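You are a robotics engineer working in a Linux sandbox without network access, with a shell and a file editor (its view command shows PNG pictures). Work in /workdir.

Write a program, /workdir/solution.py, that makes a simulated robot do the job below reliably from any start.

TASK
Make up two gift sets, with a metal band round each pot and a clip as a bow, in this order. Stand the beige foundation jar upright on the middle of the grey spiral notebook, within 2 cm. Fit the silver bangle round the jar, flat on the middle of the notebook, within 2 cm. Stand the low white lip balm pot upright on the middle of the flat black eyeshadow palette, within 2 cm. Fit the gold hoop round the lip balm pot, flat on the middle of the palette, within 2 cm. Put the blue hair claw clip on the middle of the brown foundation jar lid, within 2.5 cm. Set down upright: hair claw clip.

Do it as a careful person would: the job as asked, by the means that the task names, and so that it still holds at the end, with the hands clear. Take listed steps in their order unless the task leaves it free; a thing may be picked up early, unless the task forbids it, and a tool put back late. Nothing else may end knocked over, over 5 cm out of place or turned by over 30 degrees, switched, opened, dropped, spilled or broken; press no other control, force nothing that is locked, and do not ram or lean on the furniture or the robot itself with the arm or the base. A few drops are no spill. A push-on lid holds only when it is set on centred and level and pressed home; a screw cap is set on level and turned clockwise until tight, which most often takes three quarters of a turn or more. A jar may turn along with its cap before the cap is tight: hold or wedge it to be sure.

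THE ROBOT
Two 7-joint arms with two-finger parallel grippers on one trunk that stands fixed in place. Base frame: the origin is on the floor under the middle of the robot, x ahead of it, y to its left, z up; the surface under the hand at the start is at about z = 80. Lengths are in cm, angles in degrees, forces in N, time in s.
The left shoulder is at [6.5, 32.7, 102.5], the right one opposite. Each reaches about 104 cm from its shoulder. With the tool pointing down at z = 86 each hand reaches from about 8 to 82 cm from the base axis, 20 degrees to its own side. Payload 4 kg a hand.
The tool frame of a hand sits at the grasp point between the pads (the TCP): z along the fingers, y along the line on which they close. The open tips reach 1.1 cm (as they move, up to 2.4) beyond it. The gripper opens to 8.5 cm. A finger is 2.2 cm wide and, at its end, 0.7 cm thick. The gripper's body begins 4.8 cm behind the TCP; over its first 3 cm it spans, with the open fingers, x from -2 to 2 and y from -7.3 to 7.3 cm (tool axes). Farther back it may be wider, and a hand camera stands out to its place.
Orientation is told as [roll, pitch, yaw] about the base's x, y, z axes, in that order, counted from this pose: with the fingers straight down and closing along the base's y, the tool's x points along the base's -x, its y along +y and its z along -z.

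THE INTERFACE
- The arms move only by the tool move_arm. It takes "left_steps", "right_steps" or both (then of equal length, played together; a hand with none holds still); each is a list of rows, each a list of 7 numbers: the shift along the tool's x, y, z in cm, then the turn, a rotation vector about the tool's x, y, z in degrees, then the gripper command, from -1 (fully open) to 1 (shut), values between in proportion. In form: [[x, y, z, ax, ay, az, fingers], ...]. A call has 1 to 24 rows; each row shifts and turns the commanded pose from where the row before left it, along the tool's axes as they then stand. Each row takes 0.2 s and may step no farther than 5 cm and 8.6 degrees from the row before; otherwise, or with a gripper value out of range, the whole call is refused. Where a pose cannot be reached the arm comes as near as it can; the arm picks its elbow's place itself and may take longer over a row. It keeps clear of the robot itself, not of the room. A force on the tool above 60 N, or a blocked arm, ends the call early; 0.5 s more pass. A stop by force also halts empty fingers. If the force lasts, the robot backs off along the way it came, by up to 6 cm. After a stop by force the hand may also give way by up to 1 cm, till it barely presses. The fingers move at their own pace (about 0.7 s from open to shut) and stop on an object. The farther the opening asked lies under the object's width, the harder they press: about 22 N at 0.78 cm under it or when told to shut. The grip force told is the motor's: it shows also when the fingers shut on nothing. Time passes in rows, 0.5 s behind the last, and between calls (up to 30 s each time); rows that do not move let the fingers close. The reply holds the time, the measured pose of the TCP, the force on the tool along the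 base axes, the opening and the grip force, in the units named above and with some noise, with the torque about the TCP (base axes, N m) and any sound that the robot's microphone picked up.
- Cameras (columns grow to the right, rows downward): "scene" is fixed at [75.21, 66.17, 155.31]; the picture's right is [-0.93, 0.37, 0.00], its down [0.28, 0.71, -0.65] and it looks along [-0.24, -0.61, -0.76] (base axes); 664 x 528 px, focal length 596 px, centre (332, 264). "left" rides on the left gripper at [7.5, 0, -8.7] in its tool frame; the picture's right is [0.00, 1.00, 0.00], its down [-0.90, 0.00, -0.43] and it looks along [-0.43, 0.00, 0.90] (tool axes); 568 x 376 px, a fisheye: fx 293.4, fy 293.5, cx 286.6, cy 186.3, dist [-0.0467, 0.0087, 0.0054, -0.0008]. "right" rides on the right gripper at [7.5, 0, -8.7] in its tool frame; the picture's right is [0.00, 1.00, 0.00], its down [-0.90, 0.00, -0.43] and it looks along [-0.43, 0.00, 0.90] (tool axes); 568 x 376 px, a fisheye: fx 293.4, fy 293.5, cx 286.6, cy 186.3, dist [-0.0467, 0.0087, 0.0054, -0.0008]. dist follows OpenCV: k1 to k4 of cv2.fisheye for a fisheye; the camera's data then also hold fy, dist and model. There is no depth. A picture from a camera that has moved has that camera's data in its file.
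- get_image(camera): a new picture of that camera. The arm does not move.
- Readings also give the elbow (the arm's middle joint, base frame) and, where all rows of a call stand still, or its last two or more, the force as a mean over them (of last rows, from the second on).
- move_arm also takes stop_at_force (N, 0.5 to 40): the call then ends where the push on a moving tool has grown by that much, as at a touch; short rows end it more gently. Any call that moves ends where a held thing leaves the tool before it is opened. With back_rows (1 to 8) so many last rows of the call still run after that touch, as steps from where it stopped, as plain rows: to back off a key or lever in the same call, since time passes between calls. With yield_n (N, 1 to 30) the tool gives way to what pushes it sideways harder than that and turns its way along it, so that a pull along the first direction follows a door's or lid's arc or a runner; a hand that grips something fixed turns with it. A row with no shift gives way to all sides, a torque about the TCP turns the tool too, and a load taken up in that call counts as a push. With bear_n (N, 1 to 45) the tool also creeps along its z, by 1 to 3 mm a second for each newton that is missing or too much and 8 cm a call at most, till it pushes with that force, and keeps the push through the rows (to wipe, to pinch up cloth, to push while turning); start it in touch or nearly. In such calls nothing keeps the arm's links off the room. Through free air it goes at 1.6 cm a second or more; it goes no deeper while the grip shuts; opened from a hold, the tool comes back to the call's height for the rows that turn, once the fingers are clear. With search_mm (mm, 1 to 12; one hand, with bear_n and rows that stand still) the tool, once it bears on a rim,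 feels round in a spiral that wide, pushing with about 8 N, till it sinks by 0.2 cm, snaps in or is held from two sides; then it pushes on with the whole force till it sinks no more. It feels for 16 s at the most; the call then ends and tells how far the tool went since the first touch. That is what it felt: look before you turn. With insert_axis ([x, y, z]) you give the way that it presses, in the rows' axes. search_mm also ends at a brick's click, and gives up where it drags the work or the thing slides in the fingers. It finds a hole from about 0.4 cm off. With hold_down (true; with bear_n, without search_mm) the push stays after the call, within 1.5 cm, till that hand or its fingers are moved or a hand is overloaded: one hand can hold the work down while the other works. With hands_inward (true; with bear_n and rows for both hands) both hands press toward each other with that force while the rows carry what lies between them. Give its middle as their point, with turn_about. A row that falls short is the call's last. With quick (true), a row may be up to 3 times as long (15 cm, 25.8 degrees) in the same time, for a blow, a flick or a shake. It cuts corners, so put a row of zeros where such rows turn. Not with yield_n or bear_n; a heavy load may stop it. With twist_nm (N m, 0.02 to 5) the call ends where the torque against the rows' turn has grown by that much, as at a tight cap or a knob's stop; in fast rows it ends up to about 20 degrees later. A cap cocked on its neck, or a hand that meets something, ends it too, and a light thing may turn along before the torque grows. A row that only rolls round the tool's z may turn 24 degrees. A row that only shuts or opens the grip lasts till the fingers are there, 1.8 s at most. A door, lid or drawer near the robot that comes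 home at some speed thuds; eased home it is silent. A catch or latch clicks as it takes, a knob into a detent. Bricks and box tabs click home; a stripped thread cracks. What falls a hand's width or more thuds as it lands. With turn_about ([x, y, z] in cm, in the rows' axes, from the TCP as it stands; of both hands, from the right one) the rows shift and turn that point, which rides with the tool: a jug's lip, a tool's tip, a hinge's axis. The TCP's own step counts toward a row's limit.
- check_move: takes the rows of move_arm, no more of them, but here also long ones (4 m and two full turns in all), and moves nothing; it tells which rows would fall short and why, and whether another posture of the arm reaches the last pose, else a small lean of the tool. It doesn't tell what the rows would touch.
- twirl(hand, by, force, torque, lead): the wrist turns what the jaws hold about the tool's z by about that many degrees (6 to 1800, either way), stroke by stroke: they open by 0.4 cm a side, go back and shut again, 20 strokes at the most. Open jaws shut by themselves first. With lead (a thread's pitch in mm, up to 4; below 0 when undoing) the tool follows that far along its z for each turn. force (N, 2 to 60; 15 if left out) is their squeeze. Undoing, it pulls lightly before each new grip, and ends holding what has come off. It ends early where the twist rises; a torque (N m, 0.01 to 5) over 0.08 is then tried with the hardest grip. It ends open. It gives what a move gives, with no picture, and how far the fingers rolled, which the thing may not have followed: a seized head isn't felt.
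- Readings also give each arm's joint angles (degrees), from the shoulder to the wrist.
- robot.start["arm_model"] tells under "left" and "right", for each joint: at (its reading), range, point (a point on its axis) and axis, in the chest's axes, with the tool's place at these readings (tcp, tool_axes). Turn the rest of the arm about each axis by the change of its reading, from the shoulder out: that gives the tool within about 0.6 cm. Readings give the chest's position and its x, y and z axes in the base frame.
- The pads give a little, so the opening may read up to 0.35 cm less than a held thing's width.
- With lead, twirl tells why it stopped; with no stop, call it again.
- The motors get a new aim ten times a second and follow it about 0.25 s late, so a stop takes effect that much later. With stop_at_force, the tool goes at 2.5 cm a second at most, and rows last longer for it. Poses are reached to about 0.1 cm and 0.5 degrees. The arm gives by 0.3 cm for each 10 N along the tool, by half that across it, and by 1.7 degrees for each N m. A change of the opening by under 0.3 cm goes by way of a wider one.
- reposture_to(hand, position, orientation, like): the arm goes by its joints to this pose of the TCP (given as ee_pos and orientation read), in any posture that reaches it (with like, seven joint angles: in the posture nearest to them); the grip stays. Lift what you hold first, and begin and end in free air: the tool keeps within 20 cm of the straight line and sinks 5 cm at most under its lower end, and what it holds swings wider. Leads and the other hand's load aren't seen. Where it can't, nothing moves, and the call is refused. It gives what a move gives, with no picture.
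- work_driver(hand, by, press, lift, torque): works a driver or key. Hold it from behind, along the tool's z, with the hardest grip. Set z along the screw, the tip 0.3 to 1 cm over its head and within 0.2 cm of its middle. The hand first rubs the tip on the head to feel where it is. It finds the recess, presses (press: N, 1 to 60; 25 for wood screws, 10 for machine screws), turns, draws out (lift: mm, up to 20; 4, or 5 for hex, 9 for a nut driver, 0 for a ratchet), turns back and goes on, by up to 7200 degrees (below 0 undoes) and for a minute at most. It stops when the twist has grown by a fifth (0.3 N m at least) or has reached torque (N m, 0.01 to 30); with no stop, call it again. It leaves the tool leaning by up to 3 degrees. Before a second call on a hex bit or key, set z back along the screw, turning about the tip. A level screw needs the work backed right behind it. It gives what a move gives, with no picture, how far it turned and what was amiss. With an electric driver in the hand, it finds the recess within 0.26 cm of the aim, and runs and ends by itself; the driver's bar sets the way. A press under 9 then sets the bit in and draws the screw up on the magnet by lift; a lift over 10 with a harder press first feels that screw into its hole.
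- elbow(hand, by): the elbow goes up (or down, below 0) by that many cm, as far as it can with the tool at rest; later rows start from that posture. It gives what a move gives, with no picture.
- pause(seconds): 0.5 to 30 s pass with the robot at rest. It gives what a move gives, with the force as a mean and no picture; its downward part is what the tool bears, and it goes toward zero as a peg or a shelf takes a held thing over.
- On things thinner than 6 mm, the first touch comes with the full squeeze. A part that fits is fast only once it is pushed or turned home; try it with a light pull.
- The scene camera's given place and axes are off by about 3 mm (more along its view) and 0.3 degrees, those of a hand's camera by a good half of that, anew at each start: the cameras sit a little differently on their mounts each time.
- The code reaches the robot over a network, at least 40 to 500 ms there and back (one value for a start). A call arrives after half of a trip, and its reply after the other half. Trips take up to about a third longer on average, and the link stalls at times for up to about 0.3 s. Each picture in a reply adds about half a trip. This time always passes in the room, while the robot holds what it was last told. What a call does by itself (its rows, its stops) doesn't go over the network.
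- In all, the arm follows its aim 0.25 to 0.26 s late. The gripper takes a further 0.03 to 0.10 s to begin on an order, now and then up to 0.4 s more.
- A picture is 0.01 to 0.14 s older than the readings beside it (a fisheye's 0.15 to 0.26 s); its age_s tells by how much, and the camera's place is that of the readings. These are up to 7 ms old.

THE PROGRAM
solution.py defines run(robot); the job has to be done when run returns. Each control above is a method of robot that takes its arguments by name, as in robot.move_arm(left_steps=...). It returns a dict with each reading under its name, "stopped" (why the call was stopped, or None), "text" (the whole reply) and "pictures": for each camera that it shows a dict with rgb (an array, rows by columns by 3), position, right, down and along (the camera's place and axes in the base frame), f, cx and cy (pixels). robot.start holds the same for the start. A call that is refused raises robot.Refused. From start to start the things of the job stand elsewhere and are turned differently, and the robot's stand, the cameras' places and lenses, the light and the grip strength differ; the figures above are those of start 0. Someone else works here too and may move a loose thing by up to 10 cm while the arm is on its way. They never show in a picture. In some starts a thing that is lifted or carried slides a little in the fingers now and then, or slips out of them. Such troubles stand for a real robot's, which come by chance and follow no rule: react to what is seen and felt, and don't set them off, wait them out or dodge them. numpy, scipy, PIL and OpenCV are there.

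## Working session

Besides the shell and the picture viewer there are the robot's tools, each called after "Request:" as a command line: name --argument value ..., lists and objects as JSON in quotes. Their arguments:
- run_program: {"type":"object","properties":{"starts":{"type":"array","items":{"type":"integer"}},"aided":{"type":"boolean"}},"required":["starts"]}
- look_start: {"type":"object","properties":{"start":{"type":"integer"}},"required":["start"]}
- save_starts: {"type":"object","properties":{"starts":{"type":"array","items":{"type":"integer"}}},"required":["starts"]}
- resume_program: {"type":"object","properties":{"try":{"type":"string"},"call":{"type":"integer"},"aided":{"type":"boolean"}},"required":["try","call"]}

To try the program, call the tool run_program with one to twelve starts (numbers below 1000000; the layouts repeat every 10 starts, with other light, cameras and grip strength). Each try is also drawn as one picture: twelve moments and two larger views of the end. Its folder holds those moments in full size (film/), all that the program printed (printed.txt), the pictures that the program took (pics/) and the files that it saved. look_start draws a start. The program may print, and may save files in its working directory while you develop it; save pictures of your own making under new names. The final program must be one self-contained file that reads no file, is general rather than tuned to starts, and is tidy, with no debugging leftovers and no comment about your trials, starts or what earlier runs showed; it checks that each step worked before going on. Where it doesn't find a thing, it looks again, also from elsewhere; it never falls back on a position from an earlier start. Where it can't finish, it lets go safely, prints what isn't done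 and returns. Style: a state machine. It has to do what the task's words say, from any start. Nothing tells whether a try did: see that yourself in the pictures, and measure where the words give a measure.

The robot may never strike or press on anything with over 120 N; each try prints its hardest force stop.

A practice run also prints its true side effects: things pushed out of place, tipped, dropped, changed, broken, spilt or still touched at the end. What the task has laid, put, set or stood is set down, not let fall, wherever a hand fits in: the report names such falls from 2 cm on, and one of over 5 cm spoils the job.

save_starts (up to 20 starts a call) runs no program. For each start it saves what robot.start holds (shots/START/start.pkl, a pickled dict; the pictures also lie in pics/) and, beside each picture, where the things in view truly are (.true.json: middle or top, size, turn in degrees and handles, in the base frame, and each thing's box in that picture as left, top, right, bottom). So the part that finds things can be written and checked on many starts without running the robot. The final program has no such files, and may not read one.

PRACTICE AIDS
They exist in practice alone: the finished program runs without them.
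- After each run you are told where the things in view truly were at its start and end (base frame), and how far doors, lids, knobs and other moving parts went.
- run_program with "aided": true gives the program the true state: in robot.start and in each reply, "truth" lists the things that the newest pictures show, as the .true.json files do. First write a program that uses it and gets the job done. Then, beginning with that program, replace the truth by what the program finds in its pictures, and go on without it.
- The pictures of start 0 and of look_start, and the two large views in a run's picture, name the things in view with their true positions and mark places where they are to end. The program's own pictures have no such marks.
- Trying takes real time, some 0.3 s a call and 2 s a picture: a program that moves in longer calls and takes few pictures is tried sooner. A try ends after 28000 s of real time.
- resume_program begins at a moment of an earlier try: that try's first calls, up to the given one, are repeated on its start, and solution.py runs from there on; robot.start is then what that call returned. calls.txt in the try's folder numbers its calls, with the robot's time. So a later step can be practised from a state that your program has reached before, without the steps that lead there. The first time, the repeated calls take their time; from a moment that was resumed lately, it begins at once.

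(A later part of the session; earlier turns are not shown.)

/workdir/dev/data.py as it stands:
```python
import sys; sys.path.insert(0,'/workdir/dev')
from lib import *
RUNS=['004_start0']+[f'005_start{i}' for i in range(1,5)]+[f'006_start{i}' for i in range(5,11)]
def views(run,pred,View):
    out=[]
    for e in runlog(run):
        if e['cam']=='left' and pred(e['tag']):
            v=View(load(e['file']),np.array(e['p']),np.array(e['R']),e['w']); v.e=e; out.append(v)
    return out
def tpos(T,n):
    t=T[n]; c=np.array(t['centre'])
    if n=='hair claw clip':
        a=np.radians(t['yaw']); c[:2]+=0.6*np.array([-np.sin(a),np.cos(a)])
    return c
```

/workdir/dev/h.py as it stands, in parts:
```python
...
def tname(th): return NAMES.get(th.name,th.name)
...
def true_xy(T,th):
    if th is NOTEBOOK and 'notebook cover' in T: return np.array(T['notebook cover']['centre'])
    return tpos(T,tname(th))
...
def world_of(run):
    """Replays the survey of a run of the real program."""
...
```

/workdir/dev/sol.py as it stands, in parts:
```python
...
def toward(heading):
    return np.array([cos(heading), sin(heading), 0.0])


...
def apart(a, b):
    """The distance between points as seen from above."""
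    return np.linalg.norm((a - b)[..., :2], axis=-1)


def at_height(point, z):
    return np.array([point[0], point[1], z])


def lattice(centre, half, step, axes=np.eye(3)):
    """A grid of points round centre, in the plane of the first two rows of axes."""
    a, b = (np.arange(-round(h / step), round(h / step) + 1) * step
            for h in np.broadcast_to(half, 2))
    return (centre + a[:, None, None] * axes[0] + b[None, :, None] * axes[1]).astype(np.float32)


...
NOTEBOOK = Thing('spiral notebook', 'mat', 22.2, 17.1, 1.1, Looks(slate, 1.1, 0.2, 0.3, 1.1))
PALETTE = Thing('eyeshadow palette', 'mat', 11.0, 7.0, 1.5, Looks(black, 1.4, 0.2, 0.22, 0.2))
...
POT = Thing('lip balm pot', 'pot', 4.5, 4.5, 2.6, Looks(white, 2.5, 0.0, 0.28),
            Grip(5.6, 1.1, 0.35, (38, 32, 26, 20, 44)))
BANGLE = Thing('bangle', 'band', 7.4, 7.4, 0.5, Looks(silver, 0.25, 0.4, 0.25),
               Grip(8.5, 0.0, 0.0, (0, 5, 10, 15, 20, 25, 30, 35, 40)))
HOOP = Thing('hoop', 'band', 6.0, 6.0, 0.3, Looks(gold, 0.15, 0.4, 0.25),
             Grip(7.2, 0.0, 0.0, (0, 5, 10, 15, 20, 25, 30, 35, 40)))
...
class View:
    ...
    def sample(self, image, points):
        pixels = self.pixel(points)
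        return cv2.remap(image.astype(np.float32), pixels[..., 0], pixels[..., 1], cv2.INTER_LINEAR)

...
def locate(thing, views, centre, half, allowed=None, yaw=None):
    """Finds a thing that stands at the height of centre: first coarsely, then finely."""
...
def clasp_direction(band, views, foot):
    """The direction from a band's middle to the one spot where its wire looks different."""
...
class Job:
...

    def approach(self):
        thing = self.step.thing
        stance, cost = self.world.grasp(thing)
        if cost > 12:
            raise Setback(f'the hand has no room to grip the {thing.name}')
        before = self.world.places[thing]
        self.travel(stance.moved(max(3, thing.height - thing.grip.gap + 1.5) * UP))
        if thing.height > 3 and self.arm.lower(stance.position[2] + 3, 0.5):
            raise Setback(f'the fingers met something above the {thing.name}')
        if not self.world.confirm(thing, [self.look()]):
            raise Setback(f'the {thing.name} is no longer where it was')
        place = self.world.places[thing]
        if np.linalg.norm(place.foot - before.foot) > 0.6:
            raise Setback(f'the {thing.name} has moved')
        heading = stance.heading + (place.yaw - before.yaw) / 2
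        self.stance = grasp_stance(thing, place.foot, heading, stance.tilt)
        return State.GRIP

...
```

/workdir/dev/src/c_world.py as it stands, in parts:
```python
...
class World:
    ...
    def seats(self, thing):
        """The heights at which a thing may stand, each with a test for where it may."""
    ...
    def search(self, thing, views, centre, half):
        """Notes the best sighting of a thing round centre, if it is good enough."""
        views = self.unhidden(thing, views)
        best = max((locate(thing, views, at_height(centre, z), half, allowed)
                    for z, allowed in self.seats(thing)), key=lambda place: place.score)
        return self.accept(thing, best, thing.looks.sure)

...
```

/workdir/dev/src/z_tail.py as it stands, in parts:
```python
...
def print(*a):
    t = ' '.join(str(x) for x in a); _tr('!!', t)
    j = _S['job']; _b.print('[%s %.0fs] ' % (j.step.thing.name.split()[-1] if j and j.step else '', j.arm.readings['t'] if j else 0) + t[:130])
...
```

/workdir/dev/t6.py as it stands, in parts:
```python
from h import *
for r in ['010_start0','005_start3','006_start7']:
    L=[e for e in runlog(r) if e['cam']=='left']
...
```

View /workdir/v/a.png

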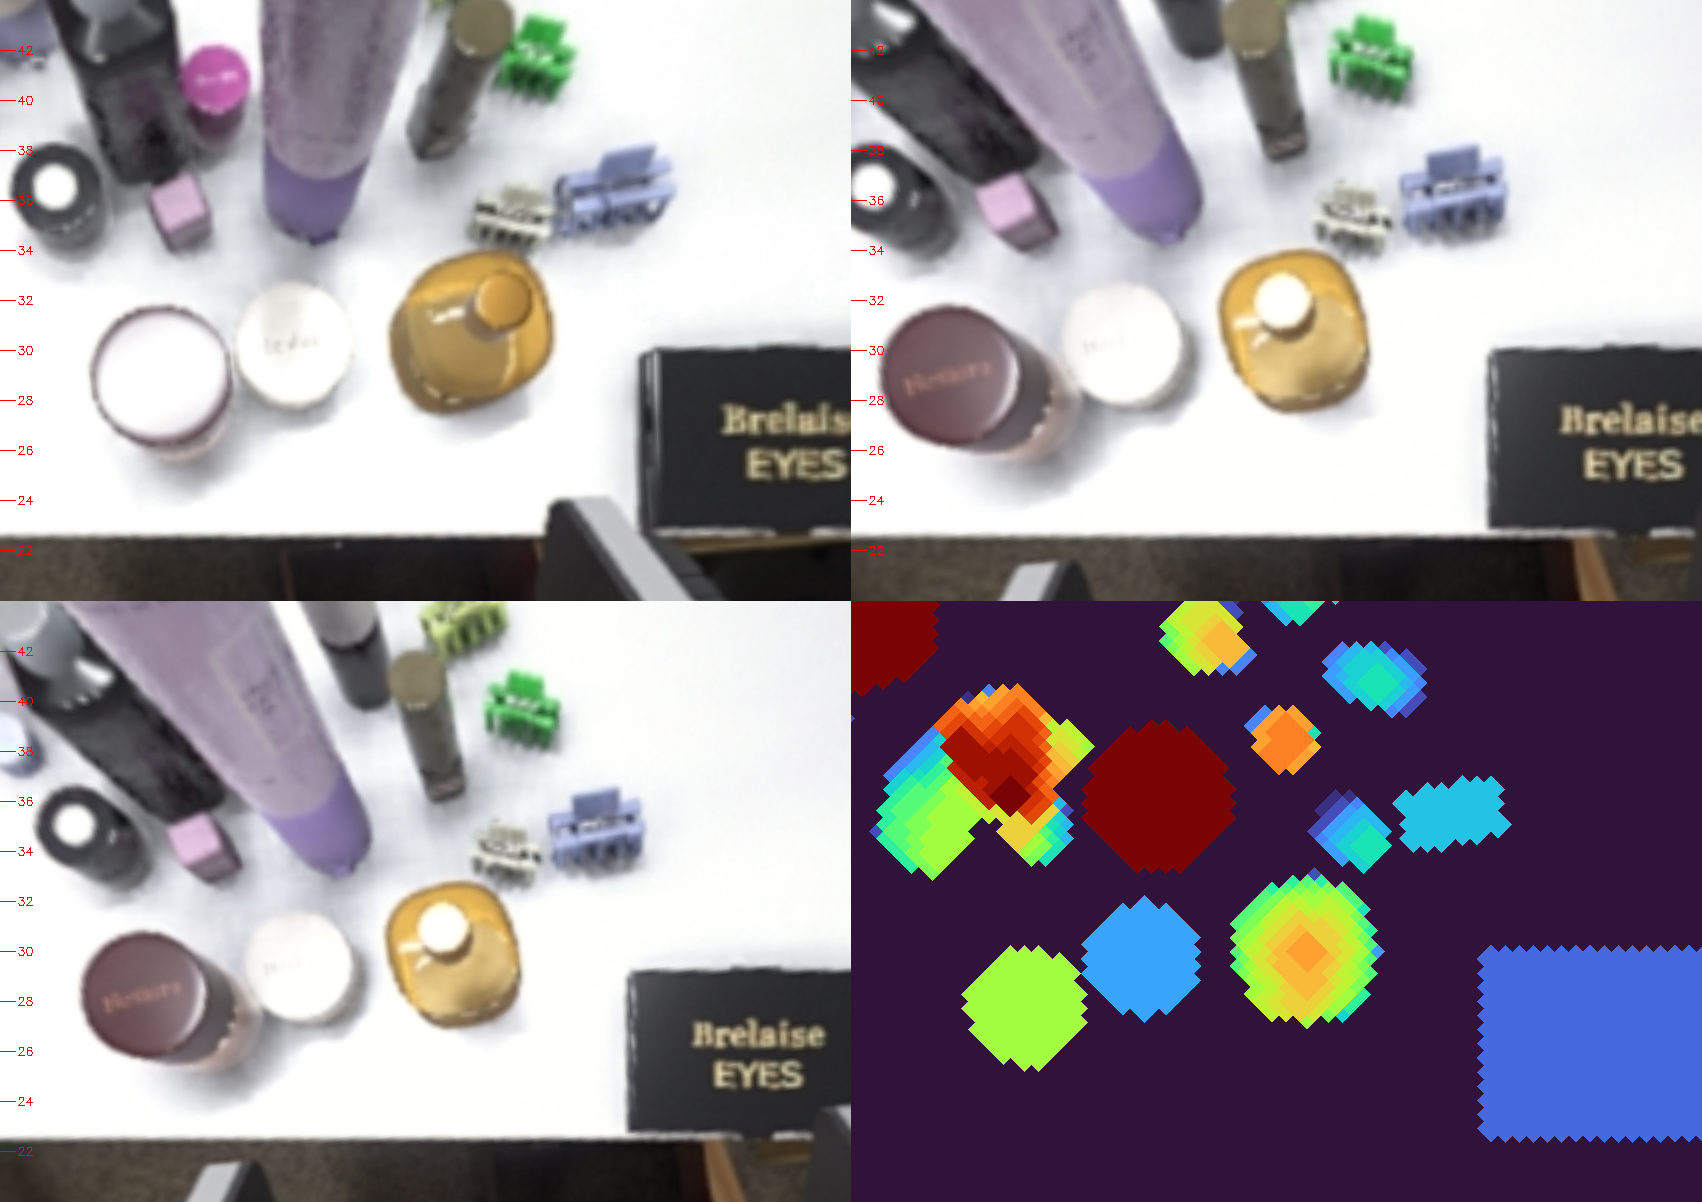

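```bash
cd /workdir; for s in 21 23 29; do echo $s; cut -c1-170 runs/011_start$s/trace.txt | grep -v "  mv" | sed -n '/FIND bangle/,/GRIP bangle/p' | grep "see\|pic" | tr '\n' ' ' | sed 's/  pic/\n pic/g'; echo; done; echo; cut -c1-170 runs/011_start24/trace.txt | grep "see bangle" | tail -22; for s in 21 22 23 24 25 26 27 28 29; do grep -h "see" runs/011_start$s/trace.txt | grep " OK " | awk -v s=$s '{for(i=1;i<=NF;i++) if($i=="OK" && $(i+1)<0.36) print s, $0}' | cut -c1-120; done | head -40
```

```text
21

 pic 12   see bangle OK 0.54 [82.25, 0.93, 80.0] yaw 0 err [-0.05, 0.23] tilt 0 yaw 25.0 z [80.0, 80.5] 
 pic 13   see bangle no 0.03 [83.5, 1.43, 80.0] yaw 24 err [8.9, 1.43] tilt 0 yaw 24.0 z [80.0, 80.5] 
 pic 14   see bangle no 0.03 [83.05, -0.12, 80.0] yaw 24 err [8.45, -0.12] tilt 0 yaw 24.0 z [80.0, 80.5] 
 pic 15   see bangle no 0.03 [81.8, -0.52, 80.0] yaw 24 err [7.2, -0.52] tilt 0 yaw 24.0 z [80.0, 80.5]   see bangle OK 0.30 [74.5, 0.18, 80.0] yaw 0 err [-0.1, 0.18] tilt 0 yaw 24.0 z [80.0, 80.5] 
 pic 16   see bangle OK 0.27 [74.4, 0.08, 80.0] yaw 24 err [-0.2, 0.08] tilt 0 yaw 24.0 z [80.0, 80.5] 
23

 pic 12   see bangle OK 0.39 [60.8, 9.31, 80.0] yaw 0 err [0.3, 0.41] tilt 0 yaw 22.0 z [80.0, 80.5] 
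 pic 13   see bangle no 0.06 [59.9, 9.71, 80.0] yaw 18 err [-4.8, 5.21] tilt 0 yaw 24.0 z [80.0, 80.5] 
 pic 14   see bangle no 0.02 [59.55, 9.36, 80.0] yaw 18 err [-5.15, 4.86] tilt 0 yaw 24.0 z [80.0, 80.5] 
 pic 15   see bangle no 0.02 [59.45, 9.31, 80.0] yaw 18 err [-5.25, 4.81] tilt 0 yaw 24.0 z [80.0, 80.5]   see bangle OK 0.49 [64.55, 5.01, 80.0] yaw 0 err [-0.15, 0.51] tilt 0 yaw 24.0 z [80.0, 80.5] 
 pic 16   see bangle OK 0.22 [64.5, 4.91, 80.0] yaw 174 err [-0.2, 0.41] tilt 0 yaw 24.0 z [80.0, 80.5] 
29

 pic 12   see bangle OK 0.66 [66.76, 5.63, 80.0] yaw 0 err [0.06, 0.13] tilt 0 yaw 53.0 z [80.0, 80.5] 
 pic 13   see bangle no 0.04 [68.21, 5.18, 80.0] yaw 52 err [-3.39, 1.28] tilt 0 yaw 54.0 z [80.0, 80.5] 
 pic 14   see bangle no 0.03 [65.31, 6.78, 80.0] yaw 52 err [-6.29, 2.88] tilt 0 yaw 54.0 z [80.0, 80.5] 
 pic 15   see bangle no 0.02 [65.26, 6.68, 80.0] yaw 52 err [-6.34, 2.78] tilt 0 yaw 54.0 z [80.0, 80.5]   see bangle OK 0.65 [71.51, 3.93, 80.0] yaw 0 err [-0.09, 0.03] tilt 0 yaw 54.0 z [80.0, 80.5] 
 pic 16   see bangle OK 0.23 [71.41, 4.03, 80.0] yaw 150 err [-0.19, 0.13] tilt 0 yaw 54.0 z [80.0, 80.5] 

  see bangle OK 0.65 [65.87, 5.09, 80.0] yaw 0 err [0.07, 0.19] tilt 0 yaw -135.0 z [80.0, 80.5]
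  see bangle OK 0.76 [65.92, 5.09, 80.0] yaw 0 err [0.12, 0.19] tilt 0 yaw -135.0 z [80.0, 80.5]
  see bangle OK 0.35 [66.22, 4.94, 80.0] yaw 226 err [0.42, 0.04] tilt 0 yaw -135.0 z [80.0, 80.5]
  see bangle OK 0.58 [48.61, -2.92, 80.0] yaw 125 err [0.21, -0.02] tilt 0 yaw 125.0 z [80.0, 80.5]
  see bangle OK 0.26 [48.91, -2.87, 80.0] yaw 200 err [0.51, 0.03] tilt 0 yaw 125.0 z [80.0, 80.5]
  see bangle OK 0.44 [48.61, -2.74, 80.0] yaw 320 err [0.01, 0.16] tilt 0 yaw -115.0 z [80.0, 80.5]
  see bangle OK 0.25 [48.66, -2.79, 80.0] yaw 244 err [0.06, 0.11] tilt 0 yaw -115.0 z [80.0, 80.5]
  see bangle OK 0.45 [48.76, -2.96, 80.0] yaw 125 err [0.16, -0.06] tilt 0 yaw 125.0 z [80.0, 80.5]
  see bangle OK 0.27 [48.61, -2.81, 80.0] yaw 126 err [0.01, 0.09] tilt 0 yaw 125.0 z [80.0, 80.5]
  see bangle OK 0.49 [48.81, -2.99, 80.0] yaw 5 err [0.21, 0.01] tilt 0 yaw 4.0 z [80.0, 80.5]
  see bangle OK 0.23 [48.61, -2.89, 80.0] yaw 4 err [0.01, 0.11] tilt 0 yaw 4.0 z [80.0, 80.5]
  see bangle OK 0.50 [48.64, -2.96, 80.0] yaw -115 err [0.14, -0.06] tilt 0 yaw -115.0 z [80.0, 80.5]
  see bangle OK 0.28 [48.44, -2.76, 80.0] yaw 196 err [-0.06, 0.14] tilt 0 yaw -115.0 z [80.0, 80.5]
  see bangle no 0.13 [60.27, -16.06, 87.02] yaw 304 err [4.17, -4.66] tilt 180 yaw 117.0 z [81.1, 81.6]
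  see bangle no 0.12 [60.17, -15.66, 87.02] yaw 304 err [4.07, -4.26] tilt 180 yaw 117.0 z [81.1, 81.6]
  see bangle OK 0.40 [55.97, -11.56, 81.1] yaw 0 err [-0.13, -0.16] tilt 180 yaw 117.0 z [81.1, 81.6]
  see bangle OK 0.48 [56.02, -11.61, 81.1] yaw 176 err [-0.08, -0.21] tilt 180 yaw 117.0 z [81.1, 81.6]
21   see bangle OK 0.30 [74.5, 0.18, 80.0] yaw 0 err [-0.1, 0.18] tilt 0 yaw 24.0 z [80.0, 80.5]
21   see bangle OK 0.27 [74.4, 0.08, 80.0] yaw 24 err [-0.2, 0.08] tilt 0 yaw 24.0 z [80.0, 80.5]
23   see bangle OK 0.22 [64.5, 4.91, 80.0] yaw 174 err [-0.2, 0.41] tilt 0 yaw 24.0 z [80.0, 80.5]
23   see lip balm pot OK 0.22 [70.9, 29.61, 80.0] yaw 0 err [-0.7, 0.31] tilt 0 yaw -125.0 z [80.0, 82.2]
23   see lip balm pot OK 0.35 [71.35, 29.46, 80.0] yaw 0 err [-0.25, 0.16] tilt 0 yaw -125.0 z [80.0, 82.2]
24   see bangle OK 0.35 [66.22, 4.94, 80.0] yaw 226 err [0.42, 0.04] tilt 0 yaw -135.0 z [80.0, 80.5]
24   see bangle OK 0.26 [48.91, -2.87, 80.0] yaw 200 err [0.51, 0.03] tilt 0 yaw 125.0 z [80.0, 80.5]
24   see bangle OK 0.25 [48.66, -2.79, 80.0] yaw 244 err [0.06, 0.11] tilt 0 yaw -115.0 z [80.0, 80.5]
24   see bangle OK 0.27 [48.61, -2.81, 80.0] yaw 126 err [0.01, 0.09] tilt 0 yaw 125.0 z [80.0, 80.5]
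24   see bangle OK 0.23 [48.61, -2.89, 80.0] yaw 4 err [0.01, 0.11] tilt 0 yaw 4.0 z [80.0, 80.5]
24   see bangle OK 0.28 [48.44, -2.76, 80.0] yaw 196 err [-0.06, 0.14] tilt 0 yaw -115.0 z [80.0, 80.5]
24   see lip balm pot OK 0.31 [75.22, 25.79, 80.0] yaw 0 err [0.12, 0.09] tilt 0 yaw -125.0 z [80.0, 82.2]
25   see foundation jar OK 0.35 [60.65, 11.72, 80.0] yaw 0 err [13.15, -17.18] tilt 148 yaw 130.0 z [4.0, 11.7]
25   see lip balm pot OK 0.26 [70.84, 29.49, 80.0] yaw 0 err [-0.76, 0.19] tilt 0 yaw -125.0 z [80.0, 82.2]
25   see hoop OK 0.34 [55.86, 17.83, 81.5] yaw 104 err [-0.14, -0.27] tilt 0 yaw 145.0 z [81.5, 81.8]
27   see bangle OK 0.27 [77.04, -2.21, 80.0] yaw 166 err [0.14, 0.39] tilt 0 yaw 167.0 z [80.0, 80.5]
27   see hoop OK 0.27 [59.07, 20.2, 81.5] yaw 97 err [-0.23, 0.4] tilt 0 yaw 97.0 z [81.5, 81.8]
27   see hair claw clip OK 0.31 [56.17, 4.36, 81.1] yaw 78 err [1.05, -0.46] tilt 92 yaw 78.0 z [81.0, 85.2]
27   see hair claw clip OK 0.33 [65.67, 12.17, 80.0] yaw 92 err [1.37, -0.22] tilt 92 yaw 91.0 z [80.0, 84.1]
28   see bangle OK 0.34 [69.72, -6.82, 80.0] yaw 0 err [0.02, 0.28] tilt 0 yaw -26.0 z [80.0, 80.5]
28   see bangle OK 0.20 [69.42, -6.97, 80.0] yaw 74 err [-0.28, 0.13] tilt 0 yaw -26.0 z [80.0, 80.5]
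28   see bangle OK 0.33 [69.76, -7.67, 80.0] yaw 0 err [-0.24, 0.13] tilt 0 yaw -25.0 z [80.0, 80.5]
28   see bangle OK 0.22 [69.71, -7.67, 80.0] yaw 220 err [-0.29, 0.13] tilt 0 yaw -25.0 z [80.0, 80.5]
29   see bangle OK 0.23 [71.41, 4.03, 80.0] yaw 150 err [-0.19, 0.13] tilt 0 yaw 54.0 z [80.0, 80.5]
29   see hoop OK 0.33 [56.19, 18.11, 81.5] yaw -11 err [0.49, 0.01] tilt 0 yaw -14.0 z [81.5, 81.8]
```

```bash
cd /workdir/dev; cat > t10.py <<'E'
from h import *
ims=[]
for r,idx in (('011_start21',(12,15,16)),('011_start23',(12,16)),('011_start28',(12,13)),('011_start29',(15,16)),('011_start24',(12,13)),('011_start27',(13,))):
    L,V,W,mk=world_of(r)
    for i in idx:
        v=mk(i); c=true_xy(L[i]['truth'],BANGLE); t=L[i]['truth']['bangle']
        P=lattice(at_height(c,80.25),5.2,0.025); im=v.sample(v.rgb,P); im[v.sample(v.clear,P)<0.5]*=[1,0.7,0.7]
        im=(im*255).astype(np.uint8).copy()
        q=(toward(t['yaw'])*4.5/0.025+208).astype(int); cv2.circle(im,(int(q[1]),int(q[0])),4,(255,0,0),-1)
        p=locate(BANGLE,[v],at_height(c,80),1.2)
        cv2.putText(im,'%s %d %.2f'%(r[-2:],i,p.score),(3,16),0,0.6,(255,0,0),2); ims.append(im)
Image.fromarray(np.vstack([np.hstack(ims[k:k+4]) for k in (0,4,8)])).save('/workdir/v/a.png')
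E
python t10.py
```

```text
(no output)
```

View /workdir/v/a.png

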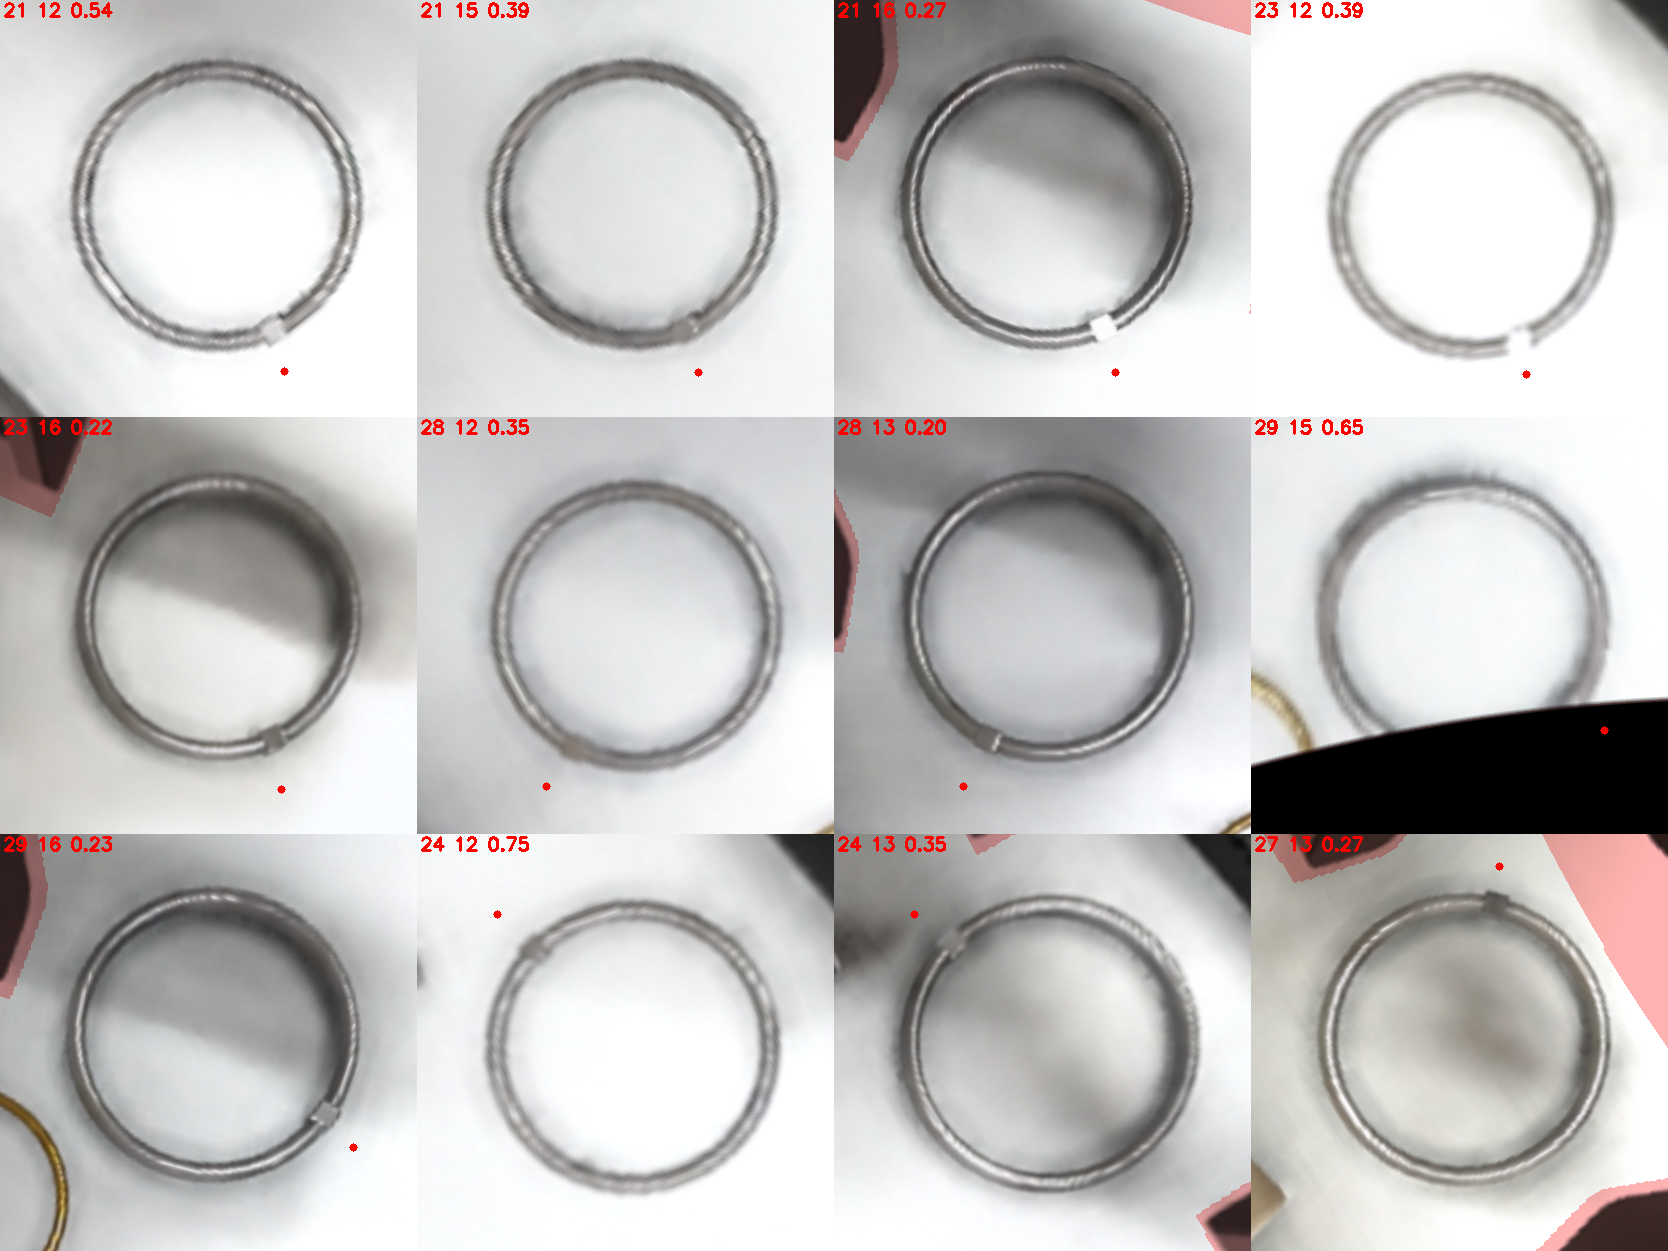

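```bash
cd /workdir/dev; cat > t11.py <<'E'
from h import *
RR=['010_start0']+['011_start%d'%s for s in (21,23,24,25,27,28,29)]
ims=[]
for r in RR:
    L,V,W,mk=world_of(r); T=L[7]['truth']; centre=np.mean([v.origin for v in V],0)+12*toward(W.table.heading)
    for th in (NOTEBOOK,PALETTE): W.search(th,V,centre,42)
    out=[]
    for th0 in (BANGLE,HOOP):
      for blind in (0.4,1):
        th=th0._replace(looks=th0.looks._replace(blind=blind)); c=at_height(true_xy(T,th0),80)
        z,a=next(W.seats(th))
        t=locate(th,V,c,1).score; f=locate(th,V,at_height(centre,80),42,lambda p:a(p)&(apart(p,c)>1.5))
        out.append('%s b%.1f %.2f/%.2f'%(th.name[0],blind,t,f.score))
    # clasp
    for th in (BANGLE,HOOP):
        for i,e in enumerate(L):
            if e['tag']=='approach '+th.name and i<30:
                t=e['truth'][tname(th)]; c=at_height(true_xy(e['truth'],th),80); v=mk(i); p=locate(th,[v],c,1.2); g=mk(i-1)
                if apart(np.array(e['places'][th.name][0]),c)>1: continue
                er=lambda d:(d-t['yaw']+15)%30-15
                out.append('%s clasp g%.0f c%.0f b%.0f'%(th.name[0],er(clasp_direction(th,[g],locate(th,[g],c,1.2).foot)),er(clasp_direction(th,[v],p.foot)),er(clasp_direction(th,[g,v],p.foot))))
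    print(r,' | '.join(out),flush=True)
    idx=[i for i,e in enumerate(L) if e['tag'] in('find lip balm pot','approach lip balm pot')]
    for i in (idx[0],idx[-1]):
        v=mk(i); c=true_xy(L[i]['truth'],POT)
        P=lattice(at_height(c,82.5),5.2,0.025); im=v.sample(v.rgb,P); im[v.sample(v.clear,P)<0.5]*=[1,0.7,0.7]
        im=(im**2*255).astype(np.uint8).copy(); p=locate(POT,[v],at_height(c,80),1.2)
        cv2.putText(im,'%s %d %.2f e%.2f'%(r[-2:],i,p.score,apart(p.foot,c)),(3,16),0,0.6,(255,0,0),2); ims.append(im)
Image.fromarray(np.vstack([np.hstack(ims[k:k+4]) for k in (0,4,8,12)])).save('/workdir/v/a.png')
E
time python t11.py
```

```text
010_start0 b b0.4 0.56/0.13 | b b1.0 0.56/0.19 | h b0.4 0.37/0.13 | h b1.0 0.46/0.30 | b clasp g1 c-1 b-1 | h clasp g-2 c0 b-2
011_start21 b b0.4 0.54/0.09 | b b1.0 0.54/0.17 | h b0.4 0.54/0.14 | h b1.0 0.54/0.36 | b clasp g0 c2 b2 | h clasp g1 c-1 b3
011_start23 b b0.4 0.44/0.12 | b b1.0 0.44/0.27 | h b0.4 0.37/0.15 | h b1.0 0.43/0.30 | b clasp g2 c2 b2 | h clasp g-1 c-3 b-3
011_start24 b b0.4 0.65/0.10 | b b1.0 0.65/0.21 | h b0.4 0.52/0.15 | h b1.0 0.52/0.37 | b clasp g1 c11 b5 | b clasp g-15 c3 b3 | b clasp g-1 c-3 b-3
011_start25 b b0.4 0.51/0.11 | b b1.0 0.51/0.18 | h b0.4 0.49/0.14 | h b1.0 0.49/0.35
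011_start27 b b0.4 0.43/0.09 | b b1.0 0.53/0.21 | h b0.4 0.51/0.14 | h b1.0 0.51/0.36 | b clasp g-1 c7 b5 | h clasp g0 c-2 b-2
011_start28 b b0.4 0.43/0.10 | b b1.0 0.62/0.22 | h b0.4 0.55/0.18 | h b1.0 0.55/0.45 | b clasp g10 c0 b0 | b clasp g5 c1 b1 | h clasp g-1 c1 b-1
011_start29 b b0.4 0.62/0.11 | b b1.0 0.62/0.22 | h b0.4 0.54/0.16 | h b1.0 0.54/0.41 | b clasp g6 c2 b2 | h clasp g3 c-1 b1
real	3m3.628s
user	3m1.911s
sys	0m4.170s
```

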